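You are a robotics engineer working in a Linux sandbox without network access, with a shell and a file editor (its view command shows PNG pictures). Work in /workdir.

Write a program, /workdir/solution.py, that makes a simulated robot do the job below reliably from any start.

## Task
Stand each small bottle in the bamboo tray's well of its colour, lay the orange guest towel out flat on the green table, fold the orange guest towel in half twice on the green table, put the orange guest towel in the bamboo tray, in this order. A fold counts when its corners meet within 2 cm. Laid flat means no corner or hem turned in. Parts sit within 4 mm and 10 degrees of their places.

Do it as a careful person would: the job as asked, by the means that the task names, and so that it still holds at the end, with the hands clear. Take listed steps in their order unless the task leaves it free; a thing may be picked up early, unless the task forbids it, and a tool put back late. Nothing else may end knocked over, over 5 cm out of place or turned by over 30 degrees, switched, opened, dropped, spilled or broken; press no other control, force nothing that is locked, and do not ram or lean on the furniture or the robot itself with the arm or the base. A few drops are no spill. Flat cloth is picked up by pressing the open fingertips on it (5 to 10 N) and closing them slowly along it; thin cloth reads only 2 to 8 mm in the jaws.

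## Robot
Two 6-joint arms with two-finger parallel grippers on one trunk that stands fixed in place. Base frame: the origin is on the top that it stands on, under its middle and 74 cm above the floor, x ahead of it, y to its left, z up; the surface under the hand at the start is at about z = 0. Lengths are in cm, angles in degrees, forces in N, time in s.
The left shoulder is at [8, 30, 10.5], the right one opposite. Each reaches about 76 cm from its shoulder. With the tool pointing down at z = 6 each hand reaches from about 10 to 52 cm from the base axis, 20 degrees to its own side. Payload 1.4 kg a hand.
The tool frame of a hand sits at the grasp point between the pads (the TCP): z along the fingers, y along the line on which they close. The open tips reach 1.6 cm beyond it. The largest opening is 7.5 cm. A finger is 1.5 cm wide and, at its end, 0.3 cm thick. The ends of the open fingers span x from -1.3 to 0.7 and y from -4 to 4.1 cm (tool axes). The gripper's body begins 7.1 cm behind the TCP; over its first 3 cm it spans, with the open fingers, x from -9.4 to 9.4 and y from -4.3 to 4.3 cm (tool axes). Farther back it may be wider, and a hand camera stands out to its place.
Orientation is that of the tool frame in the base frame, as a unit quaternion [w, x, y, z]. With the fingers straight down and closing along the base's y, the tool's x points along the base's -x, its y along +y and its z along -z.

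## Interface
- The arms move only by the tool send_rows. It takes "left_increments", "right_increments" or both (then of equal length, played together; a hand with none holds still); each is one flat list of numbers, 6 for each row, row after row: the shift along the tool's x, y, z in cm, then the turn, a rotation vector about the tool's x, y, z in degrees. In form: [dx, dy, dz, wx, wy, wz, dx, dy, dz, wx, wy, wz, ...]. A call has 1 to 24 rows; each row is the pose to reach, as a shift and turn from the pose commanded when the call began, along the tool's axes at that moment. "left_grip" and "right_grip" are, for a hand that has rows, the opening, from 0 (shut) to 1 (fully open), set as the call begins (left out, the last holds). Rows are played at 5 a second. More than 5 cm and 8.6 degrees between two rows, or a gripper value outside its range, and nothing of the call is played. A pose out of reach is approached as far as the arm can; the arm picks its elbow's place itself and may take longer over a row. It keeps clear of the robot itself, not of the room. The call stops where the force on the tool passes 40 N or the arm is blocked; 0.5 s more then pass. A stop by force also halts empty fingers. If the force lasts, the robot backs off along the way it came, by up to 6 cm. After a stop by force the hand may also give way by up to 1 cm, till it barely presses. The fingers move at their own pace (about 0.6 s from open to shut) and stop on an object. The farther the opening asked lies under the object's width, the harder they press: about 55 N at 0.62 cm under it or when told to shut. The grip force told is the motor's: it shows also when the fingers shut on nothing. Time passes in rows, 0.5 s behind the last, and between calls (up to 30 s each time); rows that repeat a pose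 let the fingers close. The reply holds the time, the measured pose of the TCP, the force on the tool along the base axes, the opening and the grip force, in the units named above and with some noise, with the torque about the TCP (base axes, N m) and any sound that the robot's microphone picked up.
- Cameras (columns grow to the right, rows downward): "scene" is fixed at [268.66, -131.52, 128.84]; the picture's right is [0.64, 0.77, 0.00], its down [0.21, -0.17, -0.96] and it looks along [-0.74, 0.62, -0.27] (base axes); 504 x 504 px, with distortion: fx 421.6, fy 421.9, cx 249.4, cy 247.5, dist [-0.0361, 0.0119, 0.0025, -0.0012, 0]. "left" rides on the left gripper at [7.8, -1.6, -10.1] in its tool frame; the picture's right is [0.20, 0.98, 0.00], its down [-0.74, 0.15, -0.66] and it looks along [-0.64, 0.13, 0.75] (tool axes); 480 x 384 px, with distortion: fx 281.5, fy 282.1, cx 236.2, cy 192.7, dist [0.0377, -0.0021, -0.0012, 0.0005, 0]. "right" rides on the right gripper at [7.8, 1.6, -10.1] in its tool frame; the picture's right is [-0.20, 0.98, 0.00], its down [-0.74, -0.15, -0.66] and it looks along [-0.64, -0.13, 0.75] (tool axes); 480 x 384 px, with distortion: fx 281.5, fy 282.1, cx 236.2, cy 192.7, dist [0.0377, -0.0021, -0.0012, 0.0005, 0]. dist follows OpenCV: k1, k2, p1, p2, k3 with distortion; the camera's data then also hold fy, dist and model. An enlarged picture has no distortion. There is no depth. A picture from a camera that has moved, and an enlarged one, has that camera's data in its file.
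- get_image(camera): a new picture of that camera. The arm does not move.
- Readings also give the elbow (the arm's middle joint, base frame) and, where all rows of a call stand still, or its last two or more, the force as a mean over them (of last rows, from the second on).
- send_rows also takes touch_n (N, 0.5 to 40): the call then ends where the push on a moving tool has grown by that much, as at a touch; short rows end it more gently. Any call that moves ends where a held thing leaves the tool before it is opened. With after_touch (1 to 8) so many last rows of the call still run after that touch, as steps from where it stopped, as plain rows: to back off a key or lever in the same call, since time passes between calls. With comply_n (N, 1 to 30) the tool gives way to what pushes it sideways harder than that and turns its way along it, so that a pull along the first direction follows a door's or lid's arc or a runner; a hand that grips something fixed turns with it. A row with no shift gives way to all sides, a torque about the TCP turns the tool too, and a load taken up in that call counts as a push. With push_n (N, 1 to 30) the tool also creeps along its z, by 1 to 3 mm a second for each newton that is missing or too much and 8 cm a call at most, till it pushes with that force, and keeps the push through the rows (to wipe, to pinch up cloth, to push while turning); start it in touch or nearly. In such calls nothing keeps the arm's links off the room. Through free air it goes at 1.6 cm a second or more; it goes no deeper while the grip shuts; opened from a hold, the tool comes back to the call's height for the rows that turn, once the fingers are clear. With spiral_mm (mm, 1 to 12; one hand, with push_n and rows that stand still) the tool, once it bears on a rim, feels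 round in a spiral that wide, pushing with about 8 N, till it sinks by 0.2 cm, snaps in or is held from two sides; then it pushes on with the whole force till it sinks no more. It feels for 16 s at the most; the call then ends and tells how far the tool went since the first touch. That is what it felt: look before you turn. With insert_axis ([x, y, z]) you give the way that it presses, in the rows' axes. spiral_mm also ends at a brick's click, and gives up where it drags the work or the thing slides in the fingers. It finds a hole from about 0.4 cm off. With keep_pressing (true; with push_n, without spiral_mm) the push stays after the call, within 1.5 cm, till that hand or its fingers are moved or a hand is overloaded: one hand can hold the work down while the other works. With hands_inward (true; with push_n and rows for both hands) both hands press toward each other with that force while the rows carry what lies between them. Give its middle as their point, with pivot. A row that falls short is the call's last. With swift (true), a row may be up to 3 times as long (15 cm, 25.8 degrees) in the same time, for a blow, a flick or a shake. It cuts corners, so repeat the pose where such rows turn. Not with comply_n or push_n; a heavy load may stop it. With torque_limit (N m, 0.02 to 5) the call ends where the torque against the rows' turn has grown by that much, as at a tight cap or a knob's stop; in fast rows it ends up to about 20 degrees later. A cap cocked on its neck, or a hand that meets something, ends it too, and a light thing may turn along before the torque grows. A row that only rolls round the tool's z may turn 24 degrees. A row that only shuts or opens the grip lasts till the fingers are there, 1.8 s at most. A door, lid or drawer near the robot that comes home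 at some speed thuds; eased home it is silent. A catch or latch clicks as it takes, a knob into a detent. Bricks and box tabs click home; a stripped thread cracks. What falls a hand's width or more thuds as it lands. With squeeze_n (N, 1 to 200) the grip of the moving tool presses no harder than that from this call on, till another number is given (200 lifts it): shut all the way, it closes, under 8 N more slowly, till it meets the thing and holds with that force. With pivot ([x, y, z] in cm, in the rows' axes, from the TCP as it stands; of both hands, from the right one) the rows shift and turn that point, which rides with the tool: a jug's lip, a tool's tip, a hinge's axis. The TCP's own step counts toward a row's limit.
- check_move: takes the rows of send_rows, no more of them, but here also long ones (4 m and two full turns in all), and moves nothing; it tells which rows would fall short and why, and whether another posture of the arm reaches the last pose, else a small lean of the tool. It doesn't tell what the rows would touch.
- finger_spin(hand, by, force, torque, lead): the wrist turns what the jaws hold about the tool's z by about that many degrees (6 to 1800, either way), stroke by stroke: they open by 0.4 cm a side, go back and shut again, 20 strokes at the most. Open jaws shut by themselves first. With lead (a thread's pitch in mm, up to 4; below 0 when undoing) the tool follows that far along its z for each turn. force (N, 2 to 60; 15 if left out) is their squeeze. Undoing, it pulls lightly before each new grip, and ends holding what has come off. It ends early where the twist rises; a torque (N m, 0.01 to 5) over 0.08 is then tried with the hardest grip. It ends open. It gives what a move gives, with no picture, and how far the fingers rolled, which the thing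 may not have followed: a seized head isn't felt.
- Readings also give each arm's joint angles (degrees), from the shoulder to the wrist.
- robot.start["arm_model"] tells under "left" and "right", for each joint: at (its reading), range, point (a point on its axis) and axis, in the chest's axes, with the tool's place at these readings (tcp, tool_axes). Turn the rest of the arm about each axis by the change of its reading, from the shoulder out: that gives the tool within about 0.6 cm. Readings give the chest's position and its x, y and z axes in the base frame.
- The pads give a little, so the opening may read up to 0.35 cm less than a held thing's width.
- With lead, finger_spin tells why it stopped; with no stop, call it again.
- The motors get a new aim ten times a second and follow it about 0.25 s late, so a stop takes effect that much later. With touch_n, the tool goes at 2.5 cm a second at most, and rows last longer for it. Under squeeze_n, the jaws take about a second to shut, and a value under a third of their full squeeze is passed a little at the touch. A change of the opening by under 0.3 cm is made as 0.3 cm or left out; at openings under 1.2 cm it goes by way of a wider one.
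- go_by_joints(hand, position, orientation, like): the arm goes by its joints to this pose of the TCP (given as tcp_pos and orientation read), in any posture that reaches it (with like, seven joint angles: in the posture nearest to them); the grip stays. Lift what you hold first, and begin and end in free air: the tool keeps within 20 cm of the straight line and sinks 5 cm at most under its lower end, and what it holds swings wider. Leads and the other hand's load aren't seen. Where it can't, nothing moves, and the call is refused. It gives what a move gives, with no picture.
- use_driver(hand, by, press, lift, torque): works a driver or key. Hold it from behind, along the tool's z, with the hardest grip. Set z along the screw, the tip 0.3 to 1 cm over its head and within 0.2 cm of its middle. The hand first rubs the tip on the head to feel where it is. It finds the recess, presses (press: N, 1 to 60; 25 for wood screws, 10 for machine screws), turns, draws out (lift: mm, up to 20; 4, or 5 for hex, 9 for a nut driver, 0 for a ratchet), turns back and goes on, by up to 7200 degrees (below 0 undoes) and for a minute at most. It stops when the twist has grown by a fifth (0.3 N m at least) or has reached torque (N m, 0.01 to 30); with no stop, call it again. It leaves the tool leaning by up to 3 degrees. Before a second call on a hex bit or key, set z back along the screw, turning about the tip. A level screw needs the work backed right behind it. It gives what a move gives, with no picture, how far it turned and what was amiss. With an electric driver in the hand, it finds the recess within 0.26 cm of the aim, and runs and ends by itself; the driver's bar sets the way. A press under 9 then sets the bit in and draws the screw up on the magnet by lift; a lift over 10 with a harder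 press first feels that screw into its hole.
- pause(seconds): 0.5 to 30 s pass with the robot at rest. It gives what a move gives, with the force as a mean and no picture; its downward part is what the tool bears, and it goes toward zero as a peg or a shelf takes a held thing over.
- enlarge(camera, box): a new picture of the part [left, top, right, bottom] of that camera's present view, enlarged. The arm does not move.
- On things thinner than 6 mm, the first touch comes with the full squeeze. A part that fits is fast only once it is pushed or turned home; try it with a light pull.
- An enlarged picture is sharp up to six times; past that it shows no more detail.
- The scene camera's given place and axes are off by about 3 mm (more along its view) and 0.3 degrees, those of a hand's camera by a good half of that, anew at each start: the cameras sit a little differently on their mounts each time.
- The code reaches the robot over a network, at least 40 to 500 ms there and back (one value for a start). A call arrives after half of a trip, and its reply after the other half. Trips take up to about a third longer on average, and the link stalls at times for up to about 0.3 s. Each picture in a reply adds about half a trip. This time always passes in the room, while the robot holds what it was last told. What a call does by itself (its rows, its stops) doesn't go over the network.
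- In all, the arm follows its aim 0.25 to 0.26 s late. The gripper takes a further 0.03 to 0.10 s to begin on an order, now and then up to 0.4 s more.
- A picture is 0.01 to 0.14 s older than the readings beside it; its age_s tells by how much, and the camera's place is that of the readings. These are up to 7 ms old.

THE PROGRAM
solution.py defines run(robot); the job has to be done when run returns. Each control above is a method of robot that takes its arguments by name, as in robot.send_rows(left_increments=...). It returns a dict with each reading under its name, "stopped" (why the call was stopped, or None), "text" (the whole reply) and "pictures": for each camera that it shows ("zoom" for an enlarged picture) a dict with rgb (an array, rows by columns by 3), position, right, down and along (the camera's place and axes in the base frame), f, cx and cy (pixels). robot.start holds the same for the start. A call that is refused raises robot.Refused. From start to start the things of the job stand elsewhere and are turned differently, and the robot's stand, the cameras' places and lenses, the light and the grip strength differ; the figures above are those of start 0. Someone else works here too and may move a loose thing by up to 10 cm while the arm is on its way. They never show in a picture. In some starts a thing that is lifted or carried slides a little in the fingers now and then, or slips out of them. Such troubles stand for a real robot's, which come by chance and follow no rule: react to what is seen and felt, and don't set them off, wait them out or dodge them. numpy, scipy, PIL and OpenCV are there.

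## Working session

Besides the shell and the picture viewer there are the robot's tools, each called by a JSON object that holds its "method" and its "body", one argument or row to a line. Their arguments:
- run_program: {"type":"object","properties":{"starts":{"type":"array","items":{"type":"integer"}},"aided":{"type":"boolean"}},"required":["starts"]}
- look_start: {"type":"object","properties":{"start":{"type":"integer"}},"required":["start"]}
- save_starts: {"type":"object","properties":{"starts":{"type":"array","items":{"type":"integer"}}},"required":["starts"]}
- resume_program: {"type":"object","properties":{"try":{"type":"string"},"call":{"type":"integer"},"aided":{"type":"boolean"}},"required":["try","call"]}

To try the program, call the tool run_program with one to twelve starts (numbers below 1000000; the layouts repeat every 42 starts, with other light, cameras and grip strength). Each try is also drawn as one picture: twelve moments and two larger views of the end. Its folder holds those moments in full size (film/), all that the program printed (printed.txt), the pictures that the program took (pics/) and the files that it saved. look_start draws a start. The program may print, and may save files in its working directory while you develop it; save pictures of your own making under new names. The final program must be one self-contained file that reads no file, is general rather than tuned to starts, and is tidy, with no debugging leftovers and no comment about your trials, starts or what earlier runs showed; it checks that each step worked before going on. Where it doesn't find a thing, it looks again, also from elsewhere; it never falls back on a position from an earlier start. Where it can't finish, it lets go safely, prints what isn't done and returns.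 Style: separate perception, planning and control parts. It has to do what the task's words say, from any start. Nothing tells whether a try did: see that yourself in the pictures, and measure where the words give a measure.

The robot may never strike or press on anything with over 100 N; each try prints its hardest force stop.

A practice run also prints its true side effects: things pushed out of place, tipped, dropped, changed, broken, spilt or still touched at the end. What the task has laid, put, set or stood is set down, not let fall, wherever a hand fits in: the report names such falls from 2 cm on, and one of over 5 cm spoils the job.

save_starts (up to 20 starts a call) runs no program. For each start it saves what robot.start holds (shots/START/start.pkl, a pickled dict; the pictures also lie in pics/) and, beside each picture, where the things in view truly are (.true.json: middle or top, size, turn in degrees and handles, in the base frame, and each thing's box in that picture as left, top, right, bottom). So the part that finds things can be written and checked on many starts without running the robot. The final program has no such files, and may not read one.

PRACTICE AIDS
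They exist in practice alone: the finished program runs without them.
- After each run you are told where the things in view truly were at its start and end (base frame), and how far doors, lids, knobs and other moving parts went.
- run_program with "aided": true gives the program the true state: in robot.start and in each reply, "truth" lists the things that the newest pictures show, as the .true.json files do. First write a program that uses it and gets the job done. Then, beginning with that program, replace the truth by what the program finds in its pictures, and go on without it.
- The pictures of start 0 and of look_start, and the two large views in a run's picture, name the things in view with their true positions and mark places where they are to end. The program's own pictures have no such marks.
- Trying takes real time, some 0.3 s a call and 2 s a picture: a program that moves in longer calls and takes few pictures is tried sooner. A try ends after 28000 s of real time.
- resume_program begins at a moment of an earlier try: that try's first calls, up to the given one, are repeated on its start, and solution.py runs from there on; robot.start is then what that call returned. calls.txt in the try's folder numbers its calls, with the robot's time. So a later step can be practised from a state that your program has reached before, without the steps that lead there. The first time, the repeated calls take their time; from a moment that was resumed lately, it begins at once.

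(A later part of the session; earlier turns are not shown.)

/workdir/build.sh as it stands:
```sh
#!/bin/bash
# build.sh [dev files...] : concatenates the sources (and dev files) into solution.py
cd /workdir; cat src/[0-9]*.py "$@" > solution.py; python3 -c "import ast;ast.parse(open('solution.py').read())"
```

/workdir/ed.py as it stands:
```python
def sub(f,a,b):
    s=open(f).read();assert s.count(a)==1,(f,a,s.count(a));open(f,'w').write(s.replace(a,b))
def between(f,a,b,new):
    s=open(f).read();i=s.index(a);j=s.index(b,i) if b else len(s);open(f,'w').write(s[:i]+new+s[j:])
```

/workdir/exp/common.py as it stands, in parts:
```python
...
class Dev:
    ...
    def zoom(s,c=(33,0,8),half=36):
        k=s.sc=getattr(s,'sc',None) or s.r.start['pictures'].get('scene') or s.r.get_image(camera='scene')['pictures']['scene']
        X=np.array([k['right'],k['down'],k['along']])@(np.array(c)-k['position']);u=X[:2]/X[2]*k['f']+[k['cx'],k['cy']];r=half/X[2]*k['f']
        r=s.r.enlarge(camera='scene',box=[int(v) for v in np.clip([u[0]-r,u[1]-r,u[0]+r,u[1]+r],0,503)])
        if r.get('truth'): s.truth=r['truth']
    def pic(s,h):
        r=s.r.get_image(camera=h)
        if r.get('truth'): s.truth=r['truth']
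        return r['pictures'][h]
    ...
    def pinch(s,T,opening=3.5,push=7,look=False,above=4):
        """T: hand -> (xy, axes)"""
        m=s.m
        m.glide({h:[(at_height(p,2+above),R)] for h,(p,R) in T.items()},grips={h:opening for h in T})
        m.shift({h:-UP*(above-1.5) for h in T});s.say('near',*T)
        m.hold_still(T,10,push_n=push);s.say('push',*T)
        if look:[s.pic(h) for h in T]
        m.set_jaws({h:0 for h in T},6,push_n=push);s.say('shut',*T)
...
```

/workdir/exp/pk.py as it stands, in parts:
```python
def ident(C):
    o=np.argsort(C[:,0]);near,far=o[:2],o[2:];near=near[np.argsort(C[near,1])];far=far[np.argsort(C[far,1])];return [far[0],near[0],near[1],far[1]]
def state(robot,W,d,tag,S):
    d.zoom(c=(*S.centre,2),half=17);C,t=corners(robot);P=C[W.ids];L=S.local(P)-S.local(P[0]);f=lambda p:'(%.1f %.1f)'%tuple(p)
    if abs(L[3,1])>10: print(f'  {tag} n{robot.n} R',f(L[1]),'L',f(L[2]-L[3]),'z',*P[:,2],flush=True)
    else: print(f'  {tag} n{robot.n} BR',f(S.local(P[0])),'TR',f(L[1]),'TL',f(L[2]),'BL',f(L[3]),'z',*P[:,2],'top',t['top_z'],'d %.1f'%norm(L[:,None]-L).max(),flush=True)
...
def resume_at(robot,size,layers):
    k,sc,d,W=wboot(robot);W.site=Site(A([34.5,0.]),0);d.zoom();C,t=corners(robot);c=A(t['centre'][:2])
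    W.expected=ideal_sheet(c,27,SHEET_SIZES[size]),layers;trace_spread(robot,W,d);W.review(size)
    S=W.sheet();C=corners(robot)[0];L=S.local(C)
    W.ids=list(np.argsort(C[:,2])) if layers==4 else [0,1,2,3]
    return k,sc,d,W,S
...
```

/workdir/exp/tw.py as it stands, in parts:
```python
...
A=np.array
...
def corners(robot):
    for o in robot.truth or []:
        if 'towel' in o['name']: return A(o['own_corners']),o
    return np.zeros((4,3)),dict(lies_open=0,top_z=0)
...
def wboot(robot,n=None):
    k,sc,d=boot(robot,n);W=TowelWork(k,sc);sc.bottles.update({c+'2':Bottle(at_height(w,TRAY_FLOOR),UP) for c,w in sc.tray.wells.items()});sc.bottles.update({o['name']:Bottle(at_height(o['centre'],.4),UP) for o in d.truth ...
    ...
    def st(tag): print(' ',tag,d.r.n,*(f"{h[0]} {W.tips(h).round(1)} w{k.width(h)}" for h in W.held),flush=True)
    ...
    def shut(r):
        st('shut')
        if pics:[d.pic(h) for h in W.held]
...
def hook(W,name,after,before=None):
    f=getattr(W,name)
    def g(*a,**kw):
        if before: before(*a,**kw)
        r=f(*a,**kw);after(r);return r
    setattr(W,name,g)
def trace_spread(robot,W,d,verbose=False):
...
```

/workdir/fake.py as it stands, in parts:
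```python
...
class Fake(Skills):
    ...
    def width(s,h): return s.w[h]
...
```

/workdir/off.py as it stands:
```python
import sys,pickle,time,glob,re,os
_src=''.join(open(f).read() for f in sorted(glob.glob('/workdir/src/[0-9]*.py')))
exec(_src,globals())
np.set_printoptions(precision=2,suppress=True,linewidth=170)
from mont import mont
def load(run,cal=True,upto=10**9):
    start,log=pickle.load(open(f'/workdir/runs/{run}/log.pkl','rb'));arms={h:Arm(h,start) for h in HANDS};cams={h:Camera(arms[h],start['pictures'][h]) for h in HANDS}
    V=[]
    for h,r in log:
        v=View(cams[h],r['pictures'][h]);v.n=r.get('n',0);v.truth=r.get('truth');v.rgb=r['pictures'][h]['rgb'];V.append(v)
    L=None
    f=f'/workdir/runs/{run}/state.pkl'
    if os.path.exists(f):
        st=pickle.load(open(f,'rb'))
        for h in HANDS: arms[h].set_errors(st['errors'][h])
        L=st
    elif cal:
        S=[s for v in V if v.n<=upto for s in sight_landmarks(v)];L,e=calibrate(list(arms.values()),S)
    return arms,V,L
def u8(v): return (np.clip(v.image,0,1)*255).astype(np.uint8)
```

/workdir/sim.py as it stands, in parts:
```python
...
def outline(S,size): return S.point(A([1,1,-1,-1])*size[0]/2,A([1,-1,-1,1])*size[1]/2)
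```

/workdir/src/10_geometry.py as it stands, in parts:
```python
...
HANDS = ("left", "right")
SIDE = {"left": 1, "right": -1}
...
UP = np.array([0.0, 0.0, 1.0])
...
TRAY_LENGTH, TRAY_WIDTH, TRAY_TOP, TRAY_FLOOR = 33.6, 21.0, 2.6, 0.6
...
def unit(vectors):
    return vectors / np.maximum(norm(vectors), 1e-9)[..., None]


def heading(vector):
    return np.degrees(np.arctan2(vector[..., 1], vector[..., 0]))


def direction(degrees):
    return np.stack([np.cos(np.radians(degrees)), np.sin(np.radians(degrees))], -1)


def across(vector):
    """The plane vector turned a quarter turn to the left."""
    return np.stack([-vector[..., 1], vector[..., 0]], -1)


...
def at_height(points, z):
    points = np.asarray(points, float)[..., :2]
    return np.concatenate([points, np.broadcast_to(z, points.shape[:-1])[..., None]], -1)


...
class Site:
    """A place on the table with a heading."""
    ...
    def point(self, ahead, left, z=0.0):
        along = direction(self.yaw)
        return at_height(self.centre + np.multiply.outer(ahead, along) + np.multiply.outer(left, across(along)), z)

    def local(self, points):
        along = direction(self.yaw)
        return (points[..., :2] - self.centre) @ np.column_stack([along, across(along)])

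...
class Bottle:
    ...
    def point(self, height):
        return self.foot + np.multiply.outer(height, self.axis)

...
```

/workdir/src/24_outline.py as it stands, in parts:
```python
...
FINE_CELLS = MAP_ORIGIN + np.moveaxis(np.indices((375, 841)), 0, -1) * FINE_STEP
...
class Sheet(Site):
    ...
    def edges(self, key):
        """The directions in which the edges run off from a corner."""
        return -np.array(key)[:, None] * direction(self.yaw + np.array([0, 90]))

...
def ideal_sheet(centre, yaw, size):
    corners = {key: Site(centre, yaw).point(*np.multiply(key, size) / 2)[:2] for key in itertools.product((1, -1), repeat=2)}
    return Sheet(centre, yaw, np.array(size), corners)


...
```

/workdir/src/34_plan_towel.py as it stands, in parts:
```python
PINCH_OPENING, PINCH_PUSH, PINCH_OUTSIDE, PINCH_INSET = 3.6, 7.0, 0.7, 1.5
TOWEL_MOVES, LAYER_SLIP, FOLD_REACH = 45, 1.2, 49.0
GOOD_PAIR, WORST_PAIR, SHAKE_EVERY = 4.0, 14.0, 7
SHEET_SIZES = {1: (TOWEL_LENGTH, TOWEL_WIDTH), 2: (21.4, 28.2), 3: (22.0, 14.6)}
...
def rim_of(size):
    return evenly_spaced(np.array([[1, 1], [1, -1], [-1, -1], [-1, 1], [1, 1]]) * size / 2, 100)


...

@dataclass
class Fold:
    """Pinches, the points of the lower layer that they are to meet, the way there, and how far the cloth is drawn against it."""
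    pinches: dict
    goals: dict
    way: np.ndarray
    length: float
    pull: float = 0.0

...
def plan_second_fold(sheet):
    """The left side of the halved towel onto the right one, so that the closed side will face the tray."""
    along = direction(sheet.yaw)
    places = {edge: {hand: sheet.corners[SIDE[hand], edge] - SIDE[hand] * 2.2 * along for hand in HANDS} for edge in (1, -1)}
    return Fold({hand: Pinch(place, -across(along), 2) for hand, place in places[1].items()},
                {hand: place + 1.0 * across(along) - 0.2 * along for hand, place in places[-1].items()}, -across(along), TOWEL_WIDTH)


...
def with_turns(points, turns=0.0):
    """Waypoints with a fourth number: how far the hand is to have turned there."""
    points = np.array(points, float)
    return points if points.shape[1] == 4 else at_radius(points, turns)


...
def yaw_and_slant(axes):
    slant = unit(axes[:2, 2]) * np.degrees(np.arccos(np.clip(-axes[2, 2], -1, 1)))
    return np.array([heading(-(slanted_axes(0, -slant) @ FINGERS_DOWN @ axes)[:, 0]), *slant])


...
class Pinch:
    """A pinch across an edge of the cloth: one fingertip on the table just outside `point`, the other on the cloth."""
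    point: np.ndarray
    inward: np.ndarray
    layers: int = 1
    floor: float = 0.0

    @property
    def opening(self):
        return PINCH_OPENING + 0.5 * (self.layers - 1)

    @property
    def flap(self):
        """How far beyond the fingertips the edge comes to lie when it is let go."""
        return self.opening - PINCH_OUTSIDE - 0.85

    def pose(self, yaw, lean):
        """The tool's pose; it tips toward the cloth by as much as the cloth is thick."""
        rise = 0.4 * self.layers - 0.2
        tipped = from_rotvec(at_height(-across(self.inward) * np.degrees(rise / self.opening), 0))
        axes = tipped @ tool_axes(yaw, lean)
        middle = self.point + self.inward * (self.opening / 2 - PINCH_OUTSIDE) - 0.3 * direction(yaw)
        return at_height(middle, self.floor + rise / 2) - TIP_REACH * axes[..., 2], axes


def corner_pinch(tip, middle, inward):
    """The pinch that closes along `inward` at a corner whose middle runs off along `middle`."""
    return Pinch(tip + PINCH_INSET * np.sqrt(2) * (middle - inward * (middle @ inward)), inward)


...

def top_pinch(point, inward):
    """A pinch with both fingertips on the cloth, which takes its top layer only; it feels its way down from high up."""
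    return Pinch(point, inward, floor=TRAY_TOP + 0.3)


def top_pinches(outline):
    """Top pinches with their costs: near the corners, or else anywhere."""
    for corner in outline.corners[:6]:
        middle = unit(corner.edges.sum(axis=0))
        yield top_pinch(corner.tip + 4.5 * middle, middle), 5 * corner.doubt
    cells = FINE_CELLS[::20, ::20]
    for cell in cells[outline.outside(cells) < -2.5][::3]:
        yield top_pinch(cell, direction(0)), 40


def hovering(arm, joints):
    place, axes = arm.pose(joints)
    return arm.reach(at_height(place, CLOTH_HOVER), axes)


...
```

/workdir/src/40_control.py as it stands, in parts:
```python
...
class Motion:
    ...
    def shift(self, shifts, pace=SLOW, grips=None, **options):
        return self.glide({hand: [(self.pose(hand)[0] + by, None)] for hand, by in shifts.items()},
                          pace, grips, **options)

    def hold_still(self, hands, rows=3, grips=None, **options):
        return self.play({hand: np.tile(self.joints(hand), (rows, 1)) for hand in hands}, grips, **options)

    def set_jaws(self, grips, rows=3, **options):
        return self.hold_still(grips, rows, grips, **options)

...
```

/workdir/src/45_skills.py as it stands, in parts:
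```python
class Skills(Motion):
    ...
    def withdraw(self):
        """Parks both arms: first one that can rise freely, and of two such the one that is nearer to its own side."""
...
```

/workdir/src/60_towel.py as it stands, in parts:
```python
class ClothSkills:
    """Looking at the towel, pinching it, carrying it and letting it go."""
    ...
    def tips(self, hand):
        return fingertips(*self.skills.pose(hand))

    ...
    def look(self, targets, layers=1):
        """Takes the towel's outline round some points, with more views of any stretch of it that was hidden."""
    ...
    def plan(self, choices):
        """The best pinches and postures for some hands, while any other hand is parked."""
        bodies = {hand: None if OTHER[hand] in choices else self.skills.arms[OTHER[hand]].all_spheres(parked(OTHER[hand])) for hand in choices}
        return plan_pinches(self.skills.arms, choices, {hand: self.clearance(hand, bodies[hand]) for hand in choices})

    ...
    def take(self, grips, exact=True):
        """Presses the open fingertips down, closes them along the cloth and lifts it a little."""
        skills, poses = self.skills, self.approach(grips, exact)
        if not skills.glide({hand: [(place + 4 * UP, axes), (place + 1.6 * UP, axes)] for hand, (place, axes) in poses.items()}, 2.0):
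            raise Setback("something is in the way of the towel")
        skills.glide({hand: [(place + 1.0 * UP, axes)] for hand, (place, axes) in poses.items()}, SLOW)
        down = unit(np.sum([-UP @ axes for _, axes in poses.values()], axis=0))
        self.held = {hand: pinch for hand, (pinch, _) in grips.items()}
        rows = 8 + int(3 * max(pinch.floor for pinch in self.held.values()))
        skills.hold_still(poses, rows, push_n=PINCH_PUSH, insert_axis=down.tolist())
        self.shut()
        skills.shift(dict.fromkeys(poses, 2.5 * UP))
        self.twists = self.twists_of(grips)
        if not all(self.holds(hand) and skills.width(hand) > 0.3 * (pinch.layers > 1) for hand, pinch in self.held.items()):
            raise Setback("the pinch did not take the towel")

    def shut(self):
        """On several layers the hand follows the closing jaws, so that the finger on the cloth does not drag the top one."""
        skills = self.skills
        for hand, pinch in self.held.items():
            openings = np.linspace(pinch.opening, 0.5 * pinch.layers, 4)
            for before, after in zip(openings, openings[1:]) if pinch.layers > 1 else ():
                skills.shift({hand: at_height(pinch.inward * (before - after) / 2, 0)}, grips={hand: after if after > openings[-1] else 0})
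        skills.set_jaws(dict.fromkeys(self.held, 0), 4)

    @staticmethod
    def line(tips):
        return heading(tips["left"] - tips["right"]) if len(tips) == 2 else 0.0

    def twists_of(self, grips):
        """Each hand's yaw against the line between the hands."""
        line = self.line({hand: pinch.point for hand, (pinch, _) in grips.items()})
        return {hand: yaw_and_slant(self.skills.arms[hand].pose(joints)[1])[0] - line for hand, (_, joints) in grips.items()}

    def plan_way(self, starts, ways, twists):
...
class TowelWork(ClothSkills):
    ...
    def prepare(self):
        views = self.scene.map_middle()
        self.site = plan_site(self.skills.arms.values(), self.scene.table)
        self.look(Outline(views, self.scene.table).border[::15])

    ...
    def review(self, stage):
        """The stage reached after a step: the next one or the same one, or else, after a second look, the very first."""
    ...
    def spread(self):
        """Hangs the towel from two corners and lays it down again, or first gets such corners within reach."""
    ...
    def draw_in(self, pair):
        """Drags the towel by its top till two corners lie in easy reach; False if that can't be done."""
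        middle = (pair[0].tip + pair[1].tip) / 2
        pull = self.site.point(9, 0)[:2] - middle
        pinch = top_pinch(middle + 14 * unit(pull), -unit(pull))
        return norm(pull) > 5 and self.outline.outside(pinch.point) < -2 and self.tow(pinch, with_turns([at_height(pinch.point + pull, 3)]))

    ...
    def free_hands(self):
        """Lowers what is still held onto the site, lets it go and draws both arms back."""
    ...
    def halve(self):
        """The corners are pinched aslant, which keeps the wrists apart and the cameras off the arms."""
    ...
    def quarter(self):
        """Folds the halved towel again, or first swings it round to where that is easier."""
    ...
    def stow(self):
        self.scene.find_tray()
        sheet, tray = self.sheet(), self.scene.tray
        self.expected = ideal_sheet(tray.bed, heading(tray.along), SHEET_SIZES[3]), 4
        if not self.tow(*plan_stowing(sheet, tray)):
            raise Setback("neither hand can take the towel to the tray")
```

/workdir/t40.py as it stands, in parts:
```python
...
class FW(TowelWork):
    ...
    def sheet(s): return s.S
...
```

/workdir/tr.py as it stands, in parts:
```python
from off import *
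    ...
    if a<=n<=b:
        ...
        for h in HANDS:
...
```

```bash
cd /workdir; cat >> exp/pk.py <<'E'
def watch_stow(robot,W,d,S,steps=True):
    k=W.skills;yaw0={}
    def tell(tag):
        h=next(iter(W.held),None) or yaw0['h'];y=yaw_and_slant(k.pose(h)[1])[0];yaw0.setdefault('y',y);yaw0['h']=h
        d.zoom(c=W.tips(h),half=15);P=corners(robot)[0][W.ids];F=Site(P[0,:2],S.yaw+y-yaw0['y']);print('  ',tag,'tips z %.1f'%W.tips(h)[2],*('(%.1f %.1f)'%tuple(p) for p in F.local(P[1:])),'top',corners(robot)[1]['top_z'],'w',k.width(h))
    hook(W,'shut',lambda r:tell('shut'),lambda:tell('pressed'))
    def carry(ways,pace=3.0,checked=True):
        (h,way),=ways.items();way=with_turns(way);t=0;tell('lifted')
        for part in (way[:5],way[5:-2],way[-2:-1],way[-1:]) if steps else (way,):
            if len(part): ClothSkills.carry(W,{h:part-[0,0,0,t]},pace);t=part[-1,3];tell('tow')
    W.carry=carry;return tell
E
cat > exp/e33.py <<'E'
@guarded
def run(robot):
    k,sc,d,W,S=resume_at(robot,3,4);st=lambda tag:state(robot,W,d,tag,S);st('packet')
    tell=watch_stow(robot,W,d,S)
    def let_go(away):
        (h,pinch),=W.held.items();d.pic(h);k.set_jaws({h:pinch.opening},3);tell('open');d.pic(h);k.shift({h:at_height(1.5*away,1)});tell('away');k.shift({h:3*UP});tell('up');d.pic(h);W.held={};k.withdraw()
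    W.let_go=let_go
    W.stow();W.review(3);S=W.sheet();st('tray')
E
./build.sh exp/common.py exp/tw.py exp/pk.py exp/e33.py
```

```text
(no output)
```

{"method": "resume_program", "body": {
  "try": "055_start51",
  "call": 361,
  "aided": true
}}

```text
start 51: the program ran to its end; ended at 837 s after 67 calls; force stops 0; side effects: none; picture: runs/063_start51/film.png
truly, at the start (base frame, cm): bamboo tray middle [31.1, 35.1, 1.3], turned 87.0 degrees; small hand cream bottle middle [34.0, -29.3, 4.3], turned 82.0 degrees; small bath foam bottle middle [42.3, -36.8, 4.3], turned 82.0 degrees; small shower gel bottle middle [40.1, -30.2, 4.3], turned 82.0 degrees; small pillow mist bottle middle [36.1, -35.9, 4.3], turned 82.0 degrees; orange guest towel middle [40.5, -7.4, 2.0], its own corners [[37.7, -16.3, 0.3], [45.3, -4.3, 0.3], [49.2, 0.9, 2.8], [32.4, -15.0, 0.3]], 27% lying open; green table top [28.0, -5.0, 0.0], turned 90.0 degrees; bamboo tray top [33.8, 35.0, 0.6], turned 87.0 degrees; small grey tray middle [36.6, -32.8, 0.7], turned 82.0 degrees; sugar lumps carton middle [25.4, 33.9, -25.0], turned 90.0 degrees; butter shortbread carton middle [17.8, 33.9, -25.0], turned 90.0 degrees
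truly, at the end (base frame, cm): bamboo tray middle [31.1, 35.1, 1.3], turned 87.0 degrees; small hand cream bottle middle [34.0, -29.3, 4.3], turned 82.0 degrees; small bath foam bottle middle [42.3, -36.8, 4.3], turned 82.0 degrees; small shower gel bottle middle [40.1, -30.2, 4.3], turned 82.0 degrees; small sun lotion bottle middle [30.0, -35.0, 4.3], turned 82.0 degrees; small pillow mist bottle middle [36.1, -35.9, 4.3], turned 82.0 degrees; orange guest towel middle [34.4, 35.5, 1.8], its own corners [[44.1, 28.2, 0.9], [43.7, 27.7, 1.4], [44.1, 27.3, 1.9], [44.2, 29.4, 2.7]], 26% lying open; green table top [28.0, -5.0, 0.0], turned 90.0 degrees; bamboo tray top [33.8, 35.0, 0.6], turned 87.0 degrees; small grey tray middle [36.6, -32.8, 0.7], turned 82.0 degrees; sugar lumps carton middle [25.4, 33.9, -25.0], turned 90.0 degrees; butter shortbread carton middle [17.8, 33.9, -25.0], turned 90.0 degrees
 n11 t748 S3>3 0.28 sz [22.  14.8] rag 0.3 at [35. -8.] 25 off (-0.1 -0.9) (0.2 -1.5) (-0.2 0.6) d 2.2
  packet n13 BR (10.6 -6.2) TR (-0.1 -0.9) TL (0.2 -1.5) BL (-0.2 0.6) z 0.3 0.8 1.2 2.1 top 3.8 d 2.2
   pressed tips z 0.8 (-0.1 -0.9) (0.2 -1.5) (-0.2 0.6) top 3.8 w 5.1
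w 0.87    shut tips z 1.1 (-0.2 -1.0) (0.3 -1.6) (-0.1 0.6) top 3.8 w 0.87
   lifted tips z 2.7 (-0.1 -0.9) (0.2 -1.5) (-0.1 0.6) top 5.0 w 0.81
   tow tips z 5.9 (-0.2 -0.9) (0.1 -1.5) (0.0 0.6) top 8.5 w 0.81
   tow tips z 6.2 (-0.4 -0.9) (-0.2 -1.5) (0.1 0.6) top 9.0 w 0.78
   tow tips z 6.0 (-0.3 -0.5) (0.0 -1.0) (0.2 0.9) top 8.8 w 0.78
   tow tips z 3.2 (-0.3 -0.5) (-0.0 -0.9) (0.2 1.1) top 6.0 w 0.78
   open tips z 3.1 (-0.4 -0.5) (-0.0 -0.9) (0.1 1.2) top 4.6 w 5.13
   away tips z 4.1 (-0.4 -0.5) (-0.0 -0.9) (0.1 1.2) top 4.3 w 5.13
   up tips z 7.1 (-0.4 -0.5) (-0.0 -0.9) (0.1 1.2) top 4.3 w 5.13
 n65 t836 S3>4 0.26 sz [22.6 14.3] rag 1.8 at [34. 36.] -6 off (-0.3 -0.5) (0.1 -0.9) (-0.0 1.2) d 2.1
  tray n67 BR (10.6 -6.6) TR (-0.3 -0.5) TL (0.1 -0.9) BL (-0.0 1.2) z 0.9 1.4 1.9 2.7 top 4.3 d 2.1
```

```bash
cd /workdir; sed -n '396,430p' src/60_towel.py; grep -n "draw_out" src/*.py; python tr.py 055_start74 128 141 | cut -c1-260
```

```text
    def stow(self):
        self.scene.find_tray()
        sheet, tray = self.sheet(), self.scene.tray
        self.expected = ideal_sheet(tray.bed, heading(tray.along), SHEET_SIZES[3]), 4
        if not self.tow(*plan_stowing(sheet, tray)):
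            raise Setback("neither hand can take the towel to the tray")
src/55_bottles.py:171:    def draw_out(self, colour):
src/55_bottles.py:192:            self.draw_out(colour)
128 r rows 17 p [ 31.09 -34.85  15.26] q [ 12  -3 106  83 -20  85] F [0.6 0.5 1.2] w 7.46 {'grip': 1.0} 
129 r rows 1 p [ 31.08 -34.85  15.25] q [ 12  -3 106  83 -20  85] F [ 0.7 -0.2  0.6] w 7.46  
131 r rows 15 p [ 25.09 -32.74  15.61] q [ -3 -11 107  80  -3  13] F [1.5 0.6 0.3] w 7.46 {'grip': 1.0} 
132 r rows 15 p [ 27.96 -28.29  19.8 ] q [-20 -21 109  77  15 -61] F [0.8 0.  1.9] w 7.46 {'grip': 1.0} 
133 r rows 1 p [ 27.96 -28.29  19.8 ] q [-20 -21 109  77  15 -61] F [0.7 0.2 0.9] w 7.46  
135 r rows 7 p [ 44.65 -33.56  21.94] q [-24  16  75  78  29 -78] F [-1.6  1.9 -1.2] w 7.46 {'grip': 1.0} 
136 r rows 1 p [ 44.66 -33.6   21.91] q [-24  16  75  78  29 -79] F [-1.5  1.1 -0.9] w 7.46  
138 r rows 7 p [ 33.66 -31.57  20.8 ] q [-35  -8 108  80  37 -92] F [ 0.5 -1.3  0.1] w 7.46 {'grip': 1.0} 
139 r rows 1 p [ 33.66 -31.57  20.8 ] q [-35  -8 108  80  37 -92] F [ 0.9 -0.5  0.7] w 7.46  
141 r rows 18 p [ 27.77 -39.19  18.38] q [-25  -6  95  80   0  -1] F [-0.6  1.2 -1.1] w 7.46 {'grip': 1.0} 
```

```bash
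cd /workdir; python tr.py 055_start74 112 128 | cut -c1-260; cat tr.py
```

```text
112 r rows 1 p [ 28.09 -32.91  17.2 ] q [-47 -12 119  80  35 -68] F [0.4 0.4 0.6] w 7.46  
114 r rows 16 p [ 27.94 -39.14  18.25] q [-25  -5  96  79   0   0] F [-0.3  0.2 -0.6] w 7.46 {'grip': 1.0} 
115 r rows 11 p [ 46.17 -16.65  10.95] q [ 20  43  49  84  -5 -12] F [-3.8 -2.2 -2.5] w 3.55 {'grip': 0.48} 
116 l rows 18 p [36.04 14.69 19.7 ] q [-32  12  75  83   0 -53] F [-1.4  1.5 -0.7] w 3.59 {'grip': 0.48} 
117 l rows 18 p [24.69 -6.99 19.3 ] q [-68  24  62  84   1 -85] F [-1.   3.8 -1.8] w 3.59 {'grip': 0.48} 
118 l rows 8 p [24.69 -6.99 19.32] q [-68  24  62  84   1 -85] F [-0.8  1.6 -1.3] w 3.59 {'grip': 0.48} 
119 r rows 3 p [ 46.15 -16.65  11.11] q [ 20  43  48  84  -5 -12] F [-2.5 -0.9 -1.8] w 3.55  
120 r rows 11 p [ 28.07 -39.23  18.58] q [-24  -4  94  81  -1  -1] F [-0.5  1.5 -0.8] w 7.46 {'grip': 1.0} 
121 l rows 15 p [36.82 20.87 19.74] q [-21  10  77  83   1 -43] F [ 0.1 -0.4 -2.2] w 7.5 {'grip': 1.0} 
122 l rows 15 p [27.33 40.61 18.72] q [25 -6 96 80  0  0] F [1.8 0.7 1.4] w 7.5 {'grip': 1.0} 
123 l rows 3 p [27.54 40.68 18.58] q [25 -5 95 80  0  0] F [-1.  -0.2 -0.7] w 7.5 {'grip': 1.0} 
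124 r rows 15 p [ 36.98 -22.54  25.62] q [-12  -1  89  83  34 -94] F [ 1.9 -1.   0.9] w 7.46 {'grip': 1.0} 
125 r rows 1 p [ 36.98 -22.53  25.62] q [-12  -1  89  83  34 -93] F [ 1.1 -0.2  0.7] w 7.46  
127 r rows 17 p [ 28.08 -27.51  16.61] q [ 1 -2 98 83  7 -3] F [-1.5  0.5 -1.8] w 7.46 {'grip': 1.0} 
128 r rows 17 p [ 31.09 -34.85  15.26] q [ 12  -3 106  83 -20  85] F [0.6 0.5 1.2] w 7.46 {'grip': 1.0} 
from off import *
run=sys.argv[1];a,b=int(sys.argv[2]),int(sys.argv[3])
start,log=pickle.load(open(f'runs/{run}/log.pkl','rb'));arms={h:Arm(h,start) for h in HANDS};st=pickle.load(open(f'runs/{run}/state.pkl','rb'))
for h in HANDS:arms[h].set_errors(st['errors'][h])
for n,name,k,r in pickle.load(open(f'runs/{run}/trace.pkl','rb')):
    if a<=n<=b:
        o={x:y for x,y in k.items() if 'incr' not in x}
        for h in HANDS:
            if h+'_increments' in k:
                q=arms[h].read_joints(*tool_reading(r,h));p,R=arms[h].pose(q)
                print(n,h[0],f"rows {len(k[h+'_increments'])//6}",'p',p.round(2),'q',q.round(0).astype(int),'F',np.round(r.get(h+'_mean force') or r[h+'_wrist_force'],1),'w',r[h+'_width'],{x.replace('left_','').replace('right_',''):np.round(y,2).tolist() for x,y in o.items()} or '',(r['stopped'] or '')[25:70])
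```

```bash
cd /workdir; python - <<'E'
from ed import *
f='src/34_plan_towel.py'
sub(f,'''    floor: float = 0.0

    @property
    def opening(self):''','''    floor: float = 0.0
    outside = PINCH_OUTSIDE

    @property
    def opening(self):''')
sub(f,"return self.opening - PINCH_OUTSIDE - 0.85","return self.opening - self.outside - 0.85")
sub(f,"(self.opening / 2 - PINCH_OUTSIDE)","(self.opening / 2 - self.outside)")
between(f,'def top_pinch(point, inward):','def hovering(','''def top_pinches(outline):
    """Top pinches with their costs: near the corners, or else anywhere."""
    for corner in outline.corners[:6]:
        middle = unit(corner.edges.sum(axis=0))
        yield TopPinch(corner.tip + 6.5 * middle, middle), 5 * corner.doubt
    cells = FINE_CELLS[::20, ::20]
    for cell in cells[outline.outside(cells) < -3.5][::3]:
        yield TopPinch(cell, direction(0)), 40


''')
sub(f,'''def corner_pinch(tip, middle, inward):''','''@dataclass
class TopPinch(Pinch):
    """A pinch with both fingertips on the cloth, which takes its top layer only; it feels its way down from high up."""
    floor: float = TRAY_TOP + 0.3
    opening, outside = 6.0, 3.0


def corner_pinch(tip, middle, inward):''')
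f='src/60_towel.py'
sub(f,"pinch = top_pinch(middle + 14 * unit(pull), -unit(pull))","pinch = TopPinch(middle + 13 * unit(pull), -unit(pull))")
sub(f,"self.outline.outside(pinch.point) < -2 and","self.outline.outside(pinch.point) < -3 and")
sub(f,'''        skills.hold_still(poses, rows, push_n=PINCH_PUSH, insert_axis=down.tolist())
        self.shut()
''','''        pressing = {"push_n": PINCH_PUSH, "insert_axis": down.tolist()}
        skills.hold_still(poses, rows, **pressing)
        self.shut(pressing)
''')
between(f,'    def shut(self):','    @staticmethod\n    def line','''    def shut(self, pressing):
        """A top pinch closes step by step; across several layers the hand follows the jaws, or they would drag the top one."""
        skills = self.skills
        for hand, pinch in self.held.items():
            if isinstance(pinch, TopPinch):
                for opening in np.linspace(pinch.opening, 0, 6)[1:]:
                    skills.set_jaws({hand: opening}, 2, **pressing)
            elif pinch.layers > 1:
                openings = np.linspace(pinch.opening, 0.5 * pinch.layers, 4)
                for before, after in zip(openings, openings[1:]):
                    skills.shift({hand: at_height(pinch.inward * (before - after) / 2, 0)}, grips={hand: after if after > openings[-1] else 0})
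        skills.set_jaws(dict.fromkeys(self.held, 0), 4)

''')
f='src/34_plan_towel.py'
sub(f,"LAYER_SLIP, FOLD_REACH = 45, 1.2, 49.0","LAYER_SLIP, FOLD_REACH = 45, 1.35, 49.0")
sub(f,"- SIDE[hand] * 2.2 * along for hand","- SIDE[hand] * (2.0 - 0.4 * SIDE[hand]) * along for hand")
sub(f,"place + 1.0 * across(along) - 0.2 * along","place + 0.7 * across(along) - 0.2 * along")
E
grep -n "top_pinch(" src/*.py; sed -n '/def top_pinches/,/^def hovering/p' src/34_plan_towel.py | head -20
sed -i 's/hook(W,.shut.,lambda r:len(W.held)==2 and tell(.shut.),lambda:/hook(W,"shut",lambda r:len(W.held)==2 and tell("shut"),lambda p:/; s/hook(W,.shut.,lambda r:tell(.shut.),lambda:/hook(W,"shut",lambda r:tell("shut"),lambda p:/' exp/pk.py
cat > exp/e34.py <<'E'
STARTS=[47,48,51,52,54,55,57,60,61,63,70,74]
def closed_pinch(robot,W,d,opening,rise,place):
    k=W.skills;S=W.sheet()
    class P_(Pinch): opening=property(lambda s:opening)
    P=P_((S.corners[1,1]*(1+place)+S.corners[-1,1]*(1-place))/2,-across(direction(S.yaw)),(rise+.2)/.4)
    def offs(tag=None):
        d.zoom(c=(*S.centre,2),half=12);C=corners(robot)[0][W.ids];return S.local(C[1:])-S.local(C[0])
    a=offs();f=lambda b:' '.join('%.1f'%v for v in (b-a)[:,1]);print(f'  CP {opening}/{rise}/{place}',end=' ')
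    G=min((W.plan({h:[(P,0)]}) for h in HANDS),key=lambda p:p[1])[0];(h,),=[list(G)]
    try: W.take(G)
    except Setback as e: print('SB',end=' ')
    print('| lift',f(offs()),end='');t=W.tips(h);W.carry({h:[at_height(t[:2]-1*P.inward,6),at_height(t[:2]-1*P.inward,2.5)]},checked=False);W.let_go(-P.inward);b=offs();print(' | end',f(b),'x',*('%.1f'%v for v in (b-a)[:,0]))
@guarded
def run(robot):
    global plan_stowing
    k,sc,d,W=wboot(robot);trace_spread(robot,W,d);v=STARTS.index(d.n)
    W.prepare();stage=0
    for i in range(4):
        try: W.spread()
        except Setback as e: print('SB',e,end='');W.free_hands()
        stage=W.review(0)
        if stage: break
    else: return
    W.ids=ident(corners(robot)[0]);W.halve();W.review(1)
    for i in range(3):
        try: W.quarter()
        except Setback as e: print('SB',e,end='');W.free_hands()
        stage=W.review(2)
        if stage!=2: break
    if stage!=3: return
    S=W.sheet();state(robot,W,d,'packet',S)
    V=[(5.1,1.4,0),(4.1,1.2,0),(6.3,1.4,0),(5.1,2.3,0),(5.1,1.4,.6),(5.1,.8,0)]
    for j in range(3):
        closed_pinch(robot,W,d,*V[(v+2*j+(v//6)*j)%6]);W.expected=ideal_sheet(A(corners(robot)[1]['centre'][:2]),S.yaw,SHEET_SIZES[3]),4;W.look(W.expected[0].point(*rim_of(SHEET_SIZES[3]).T)[::4,:2],4)
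    state(robot,W,d,'packet',W.sheet())
    old=plan_stowing;H=(6,11,17)[v%3]
    def plan_stowing(sheet,tray):
        P,way=old(sheet,tray)
        if H>6:
            bed=Site(tray.bed,heading(across(tray.along)));L=bed.local(way)[:,0];way[:-2,2]=np.interp(L[:-2],[-20,-10],[5,H]).clip(way[:-2,2],None)
            mid=[[*bed.point(a,0,z),way[-1,3]] for a,z in ({11:[(-2,11),(2.5,7.5)],17:[(-7,17),(-4,14.5),(2,8)]}[H])]
            way=np.vstack([way[:-2][L[:-2]<-9],mid,way[-1:]])
        return P,way
    print('H',H);tell=watch_stow(robot,W,d,W.sheet(),False)
    W.stow();W.review(3);S=W.sheet();state(robot,W,d,'tray',S);print('DONE')
E
./build.sh exp/common.py exp/tw.py exp/pk.py exp/e34.py; python -c "import solution"
```

```text
def top_pinches(outline):
    """Top pinches with their costs: near the corners, or else anywhere."""
    for corner in outline.corners[:6]:
        middle = unit(corner.edges.sum(axis=0))
        yield TopPinch(corner.tip + 6.5 * middle, middle), 5 * corner.doubt
    cells = FINE_CELLS[::20, ::20]
    for cell in cells[outline.outside(cells) < -3.5][::3]:
        yield TopPinch(cell, direction(0)), 40


def hovering(arm, joints):
```

```bash
cd /workdir; sed -i 's/17:\[(-7,17),(-4,14.5),(2,8)\]/17:[(-9,17),(-7.5,14),(-4.5,12.5),(1.5,7.5)]/; s/L\[:-2\]<-9\]/L[:-2]<-11]/; s/np.interp(L\[:-2\],\[-20,-10\]/np.interp(L[:-2],[-22,-12]/' exp/e34.py; ./build.sh exp/common.py exp/tw.py exp/pk.py exp/e34.py; python -c "import solution"
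```

```text
(no output)
```

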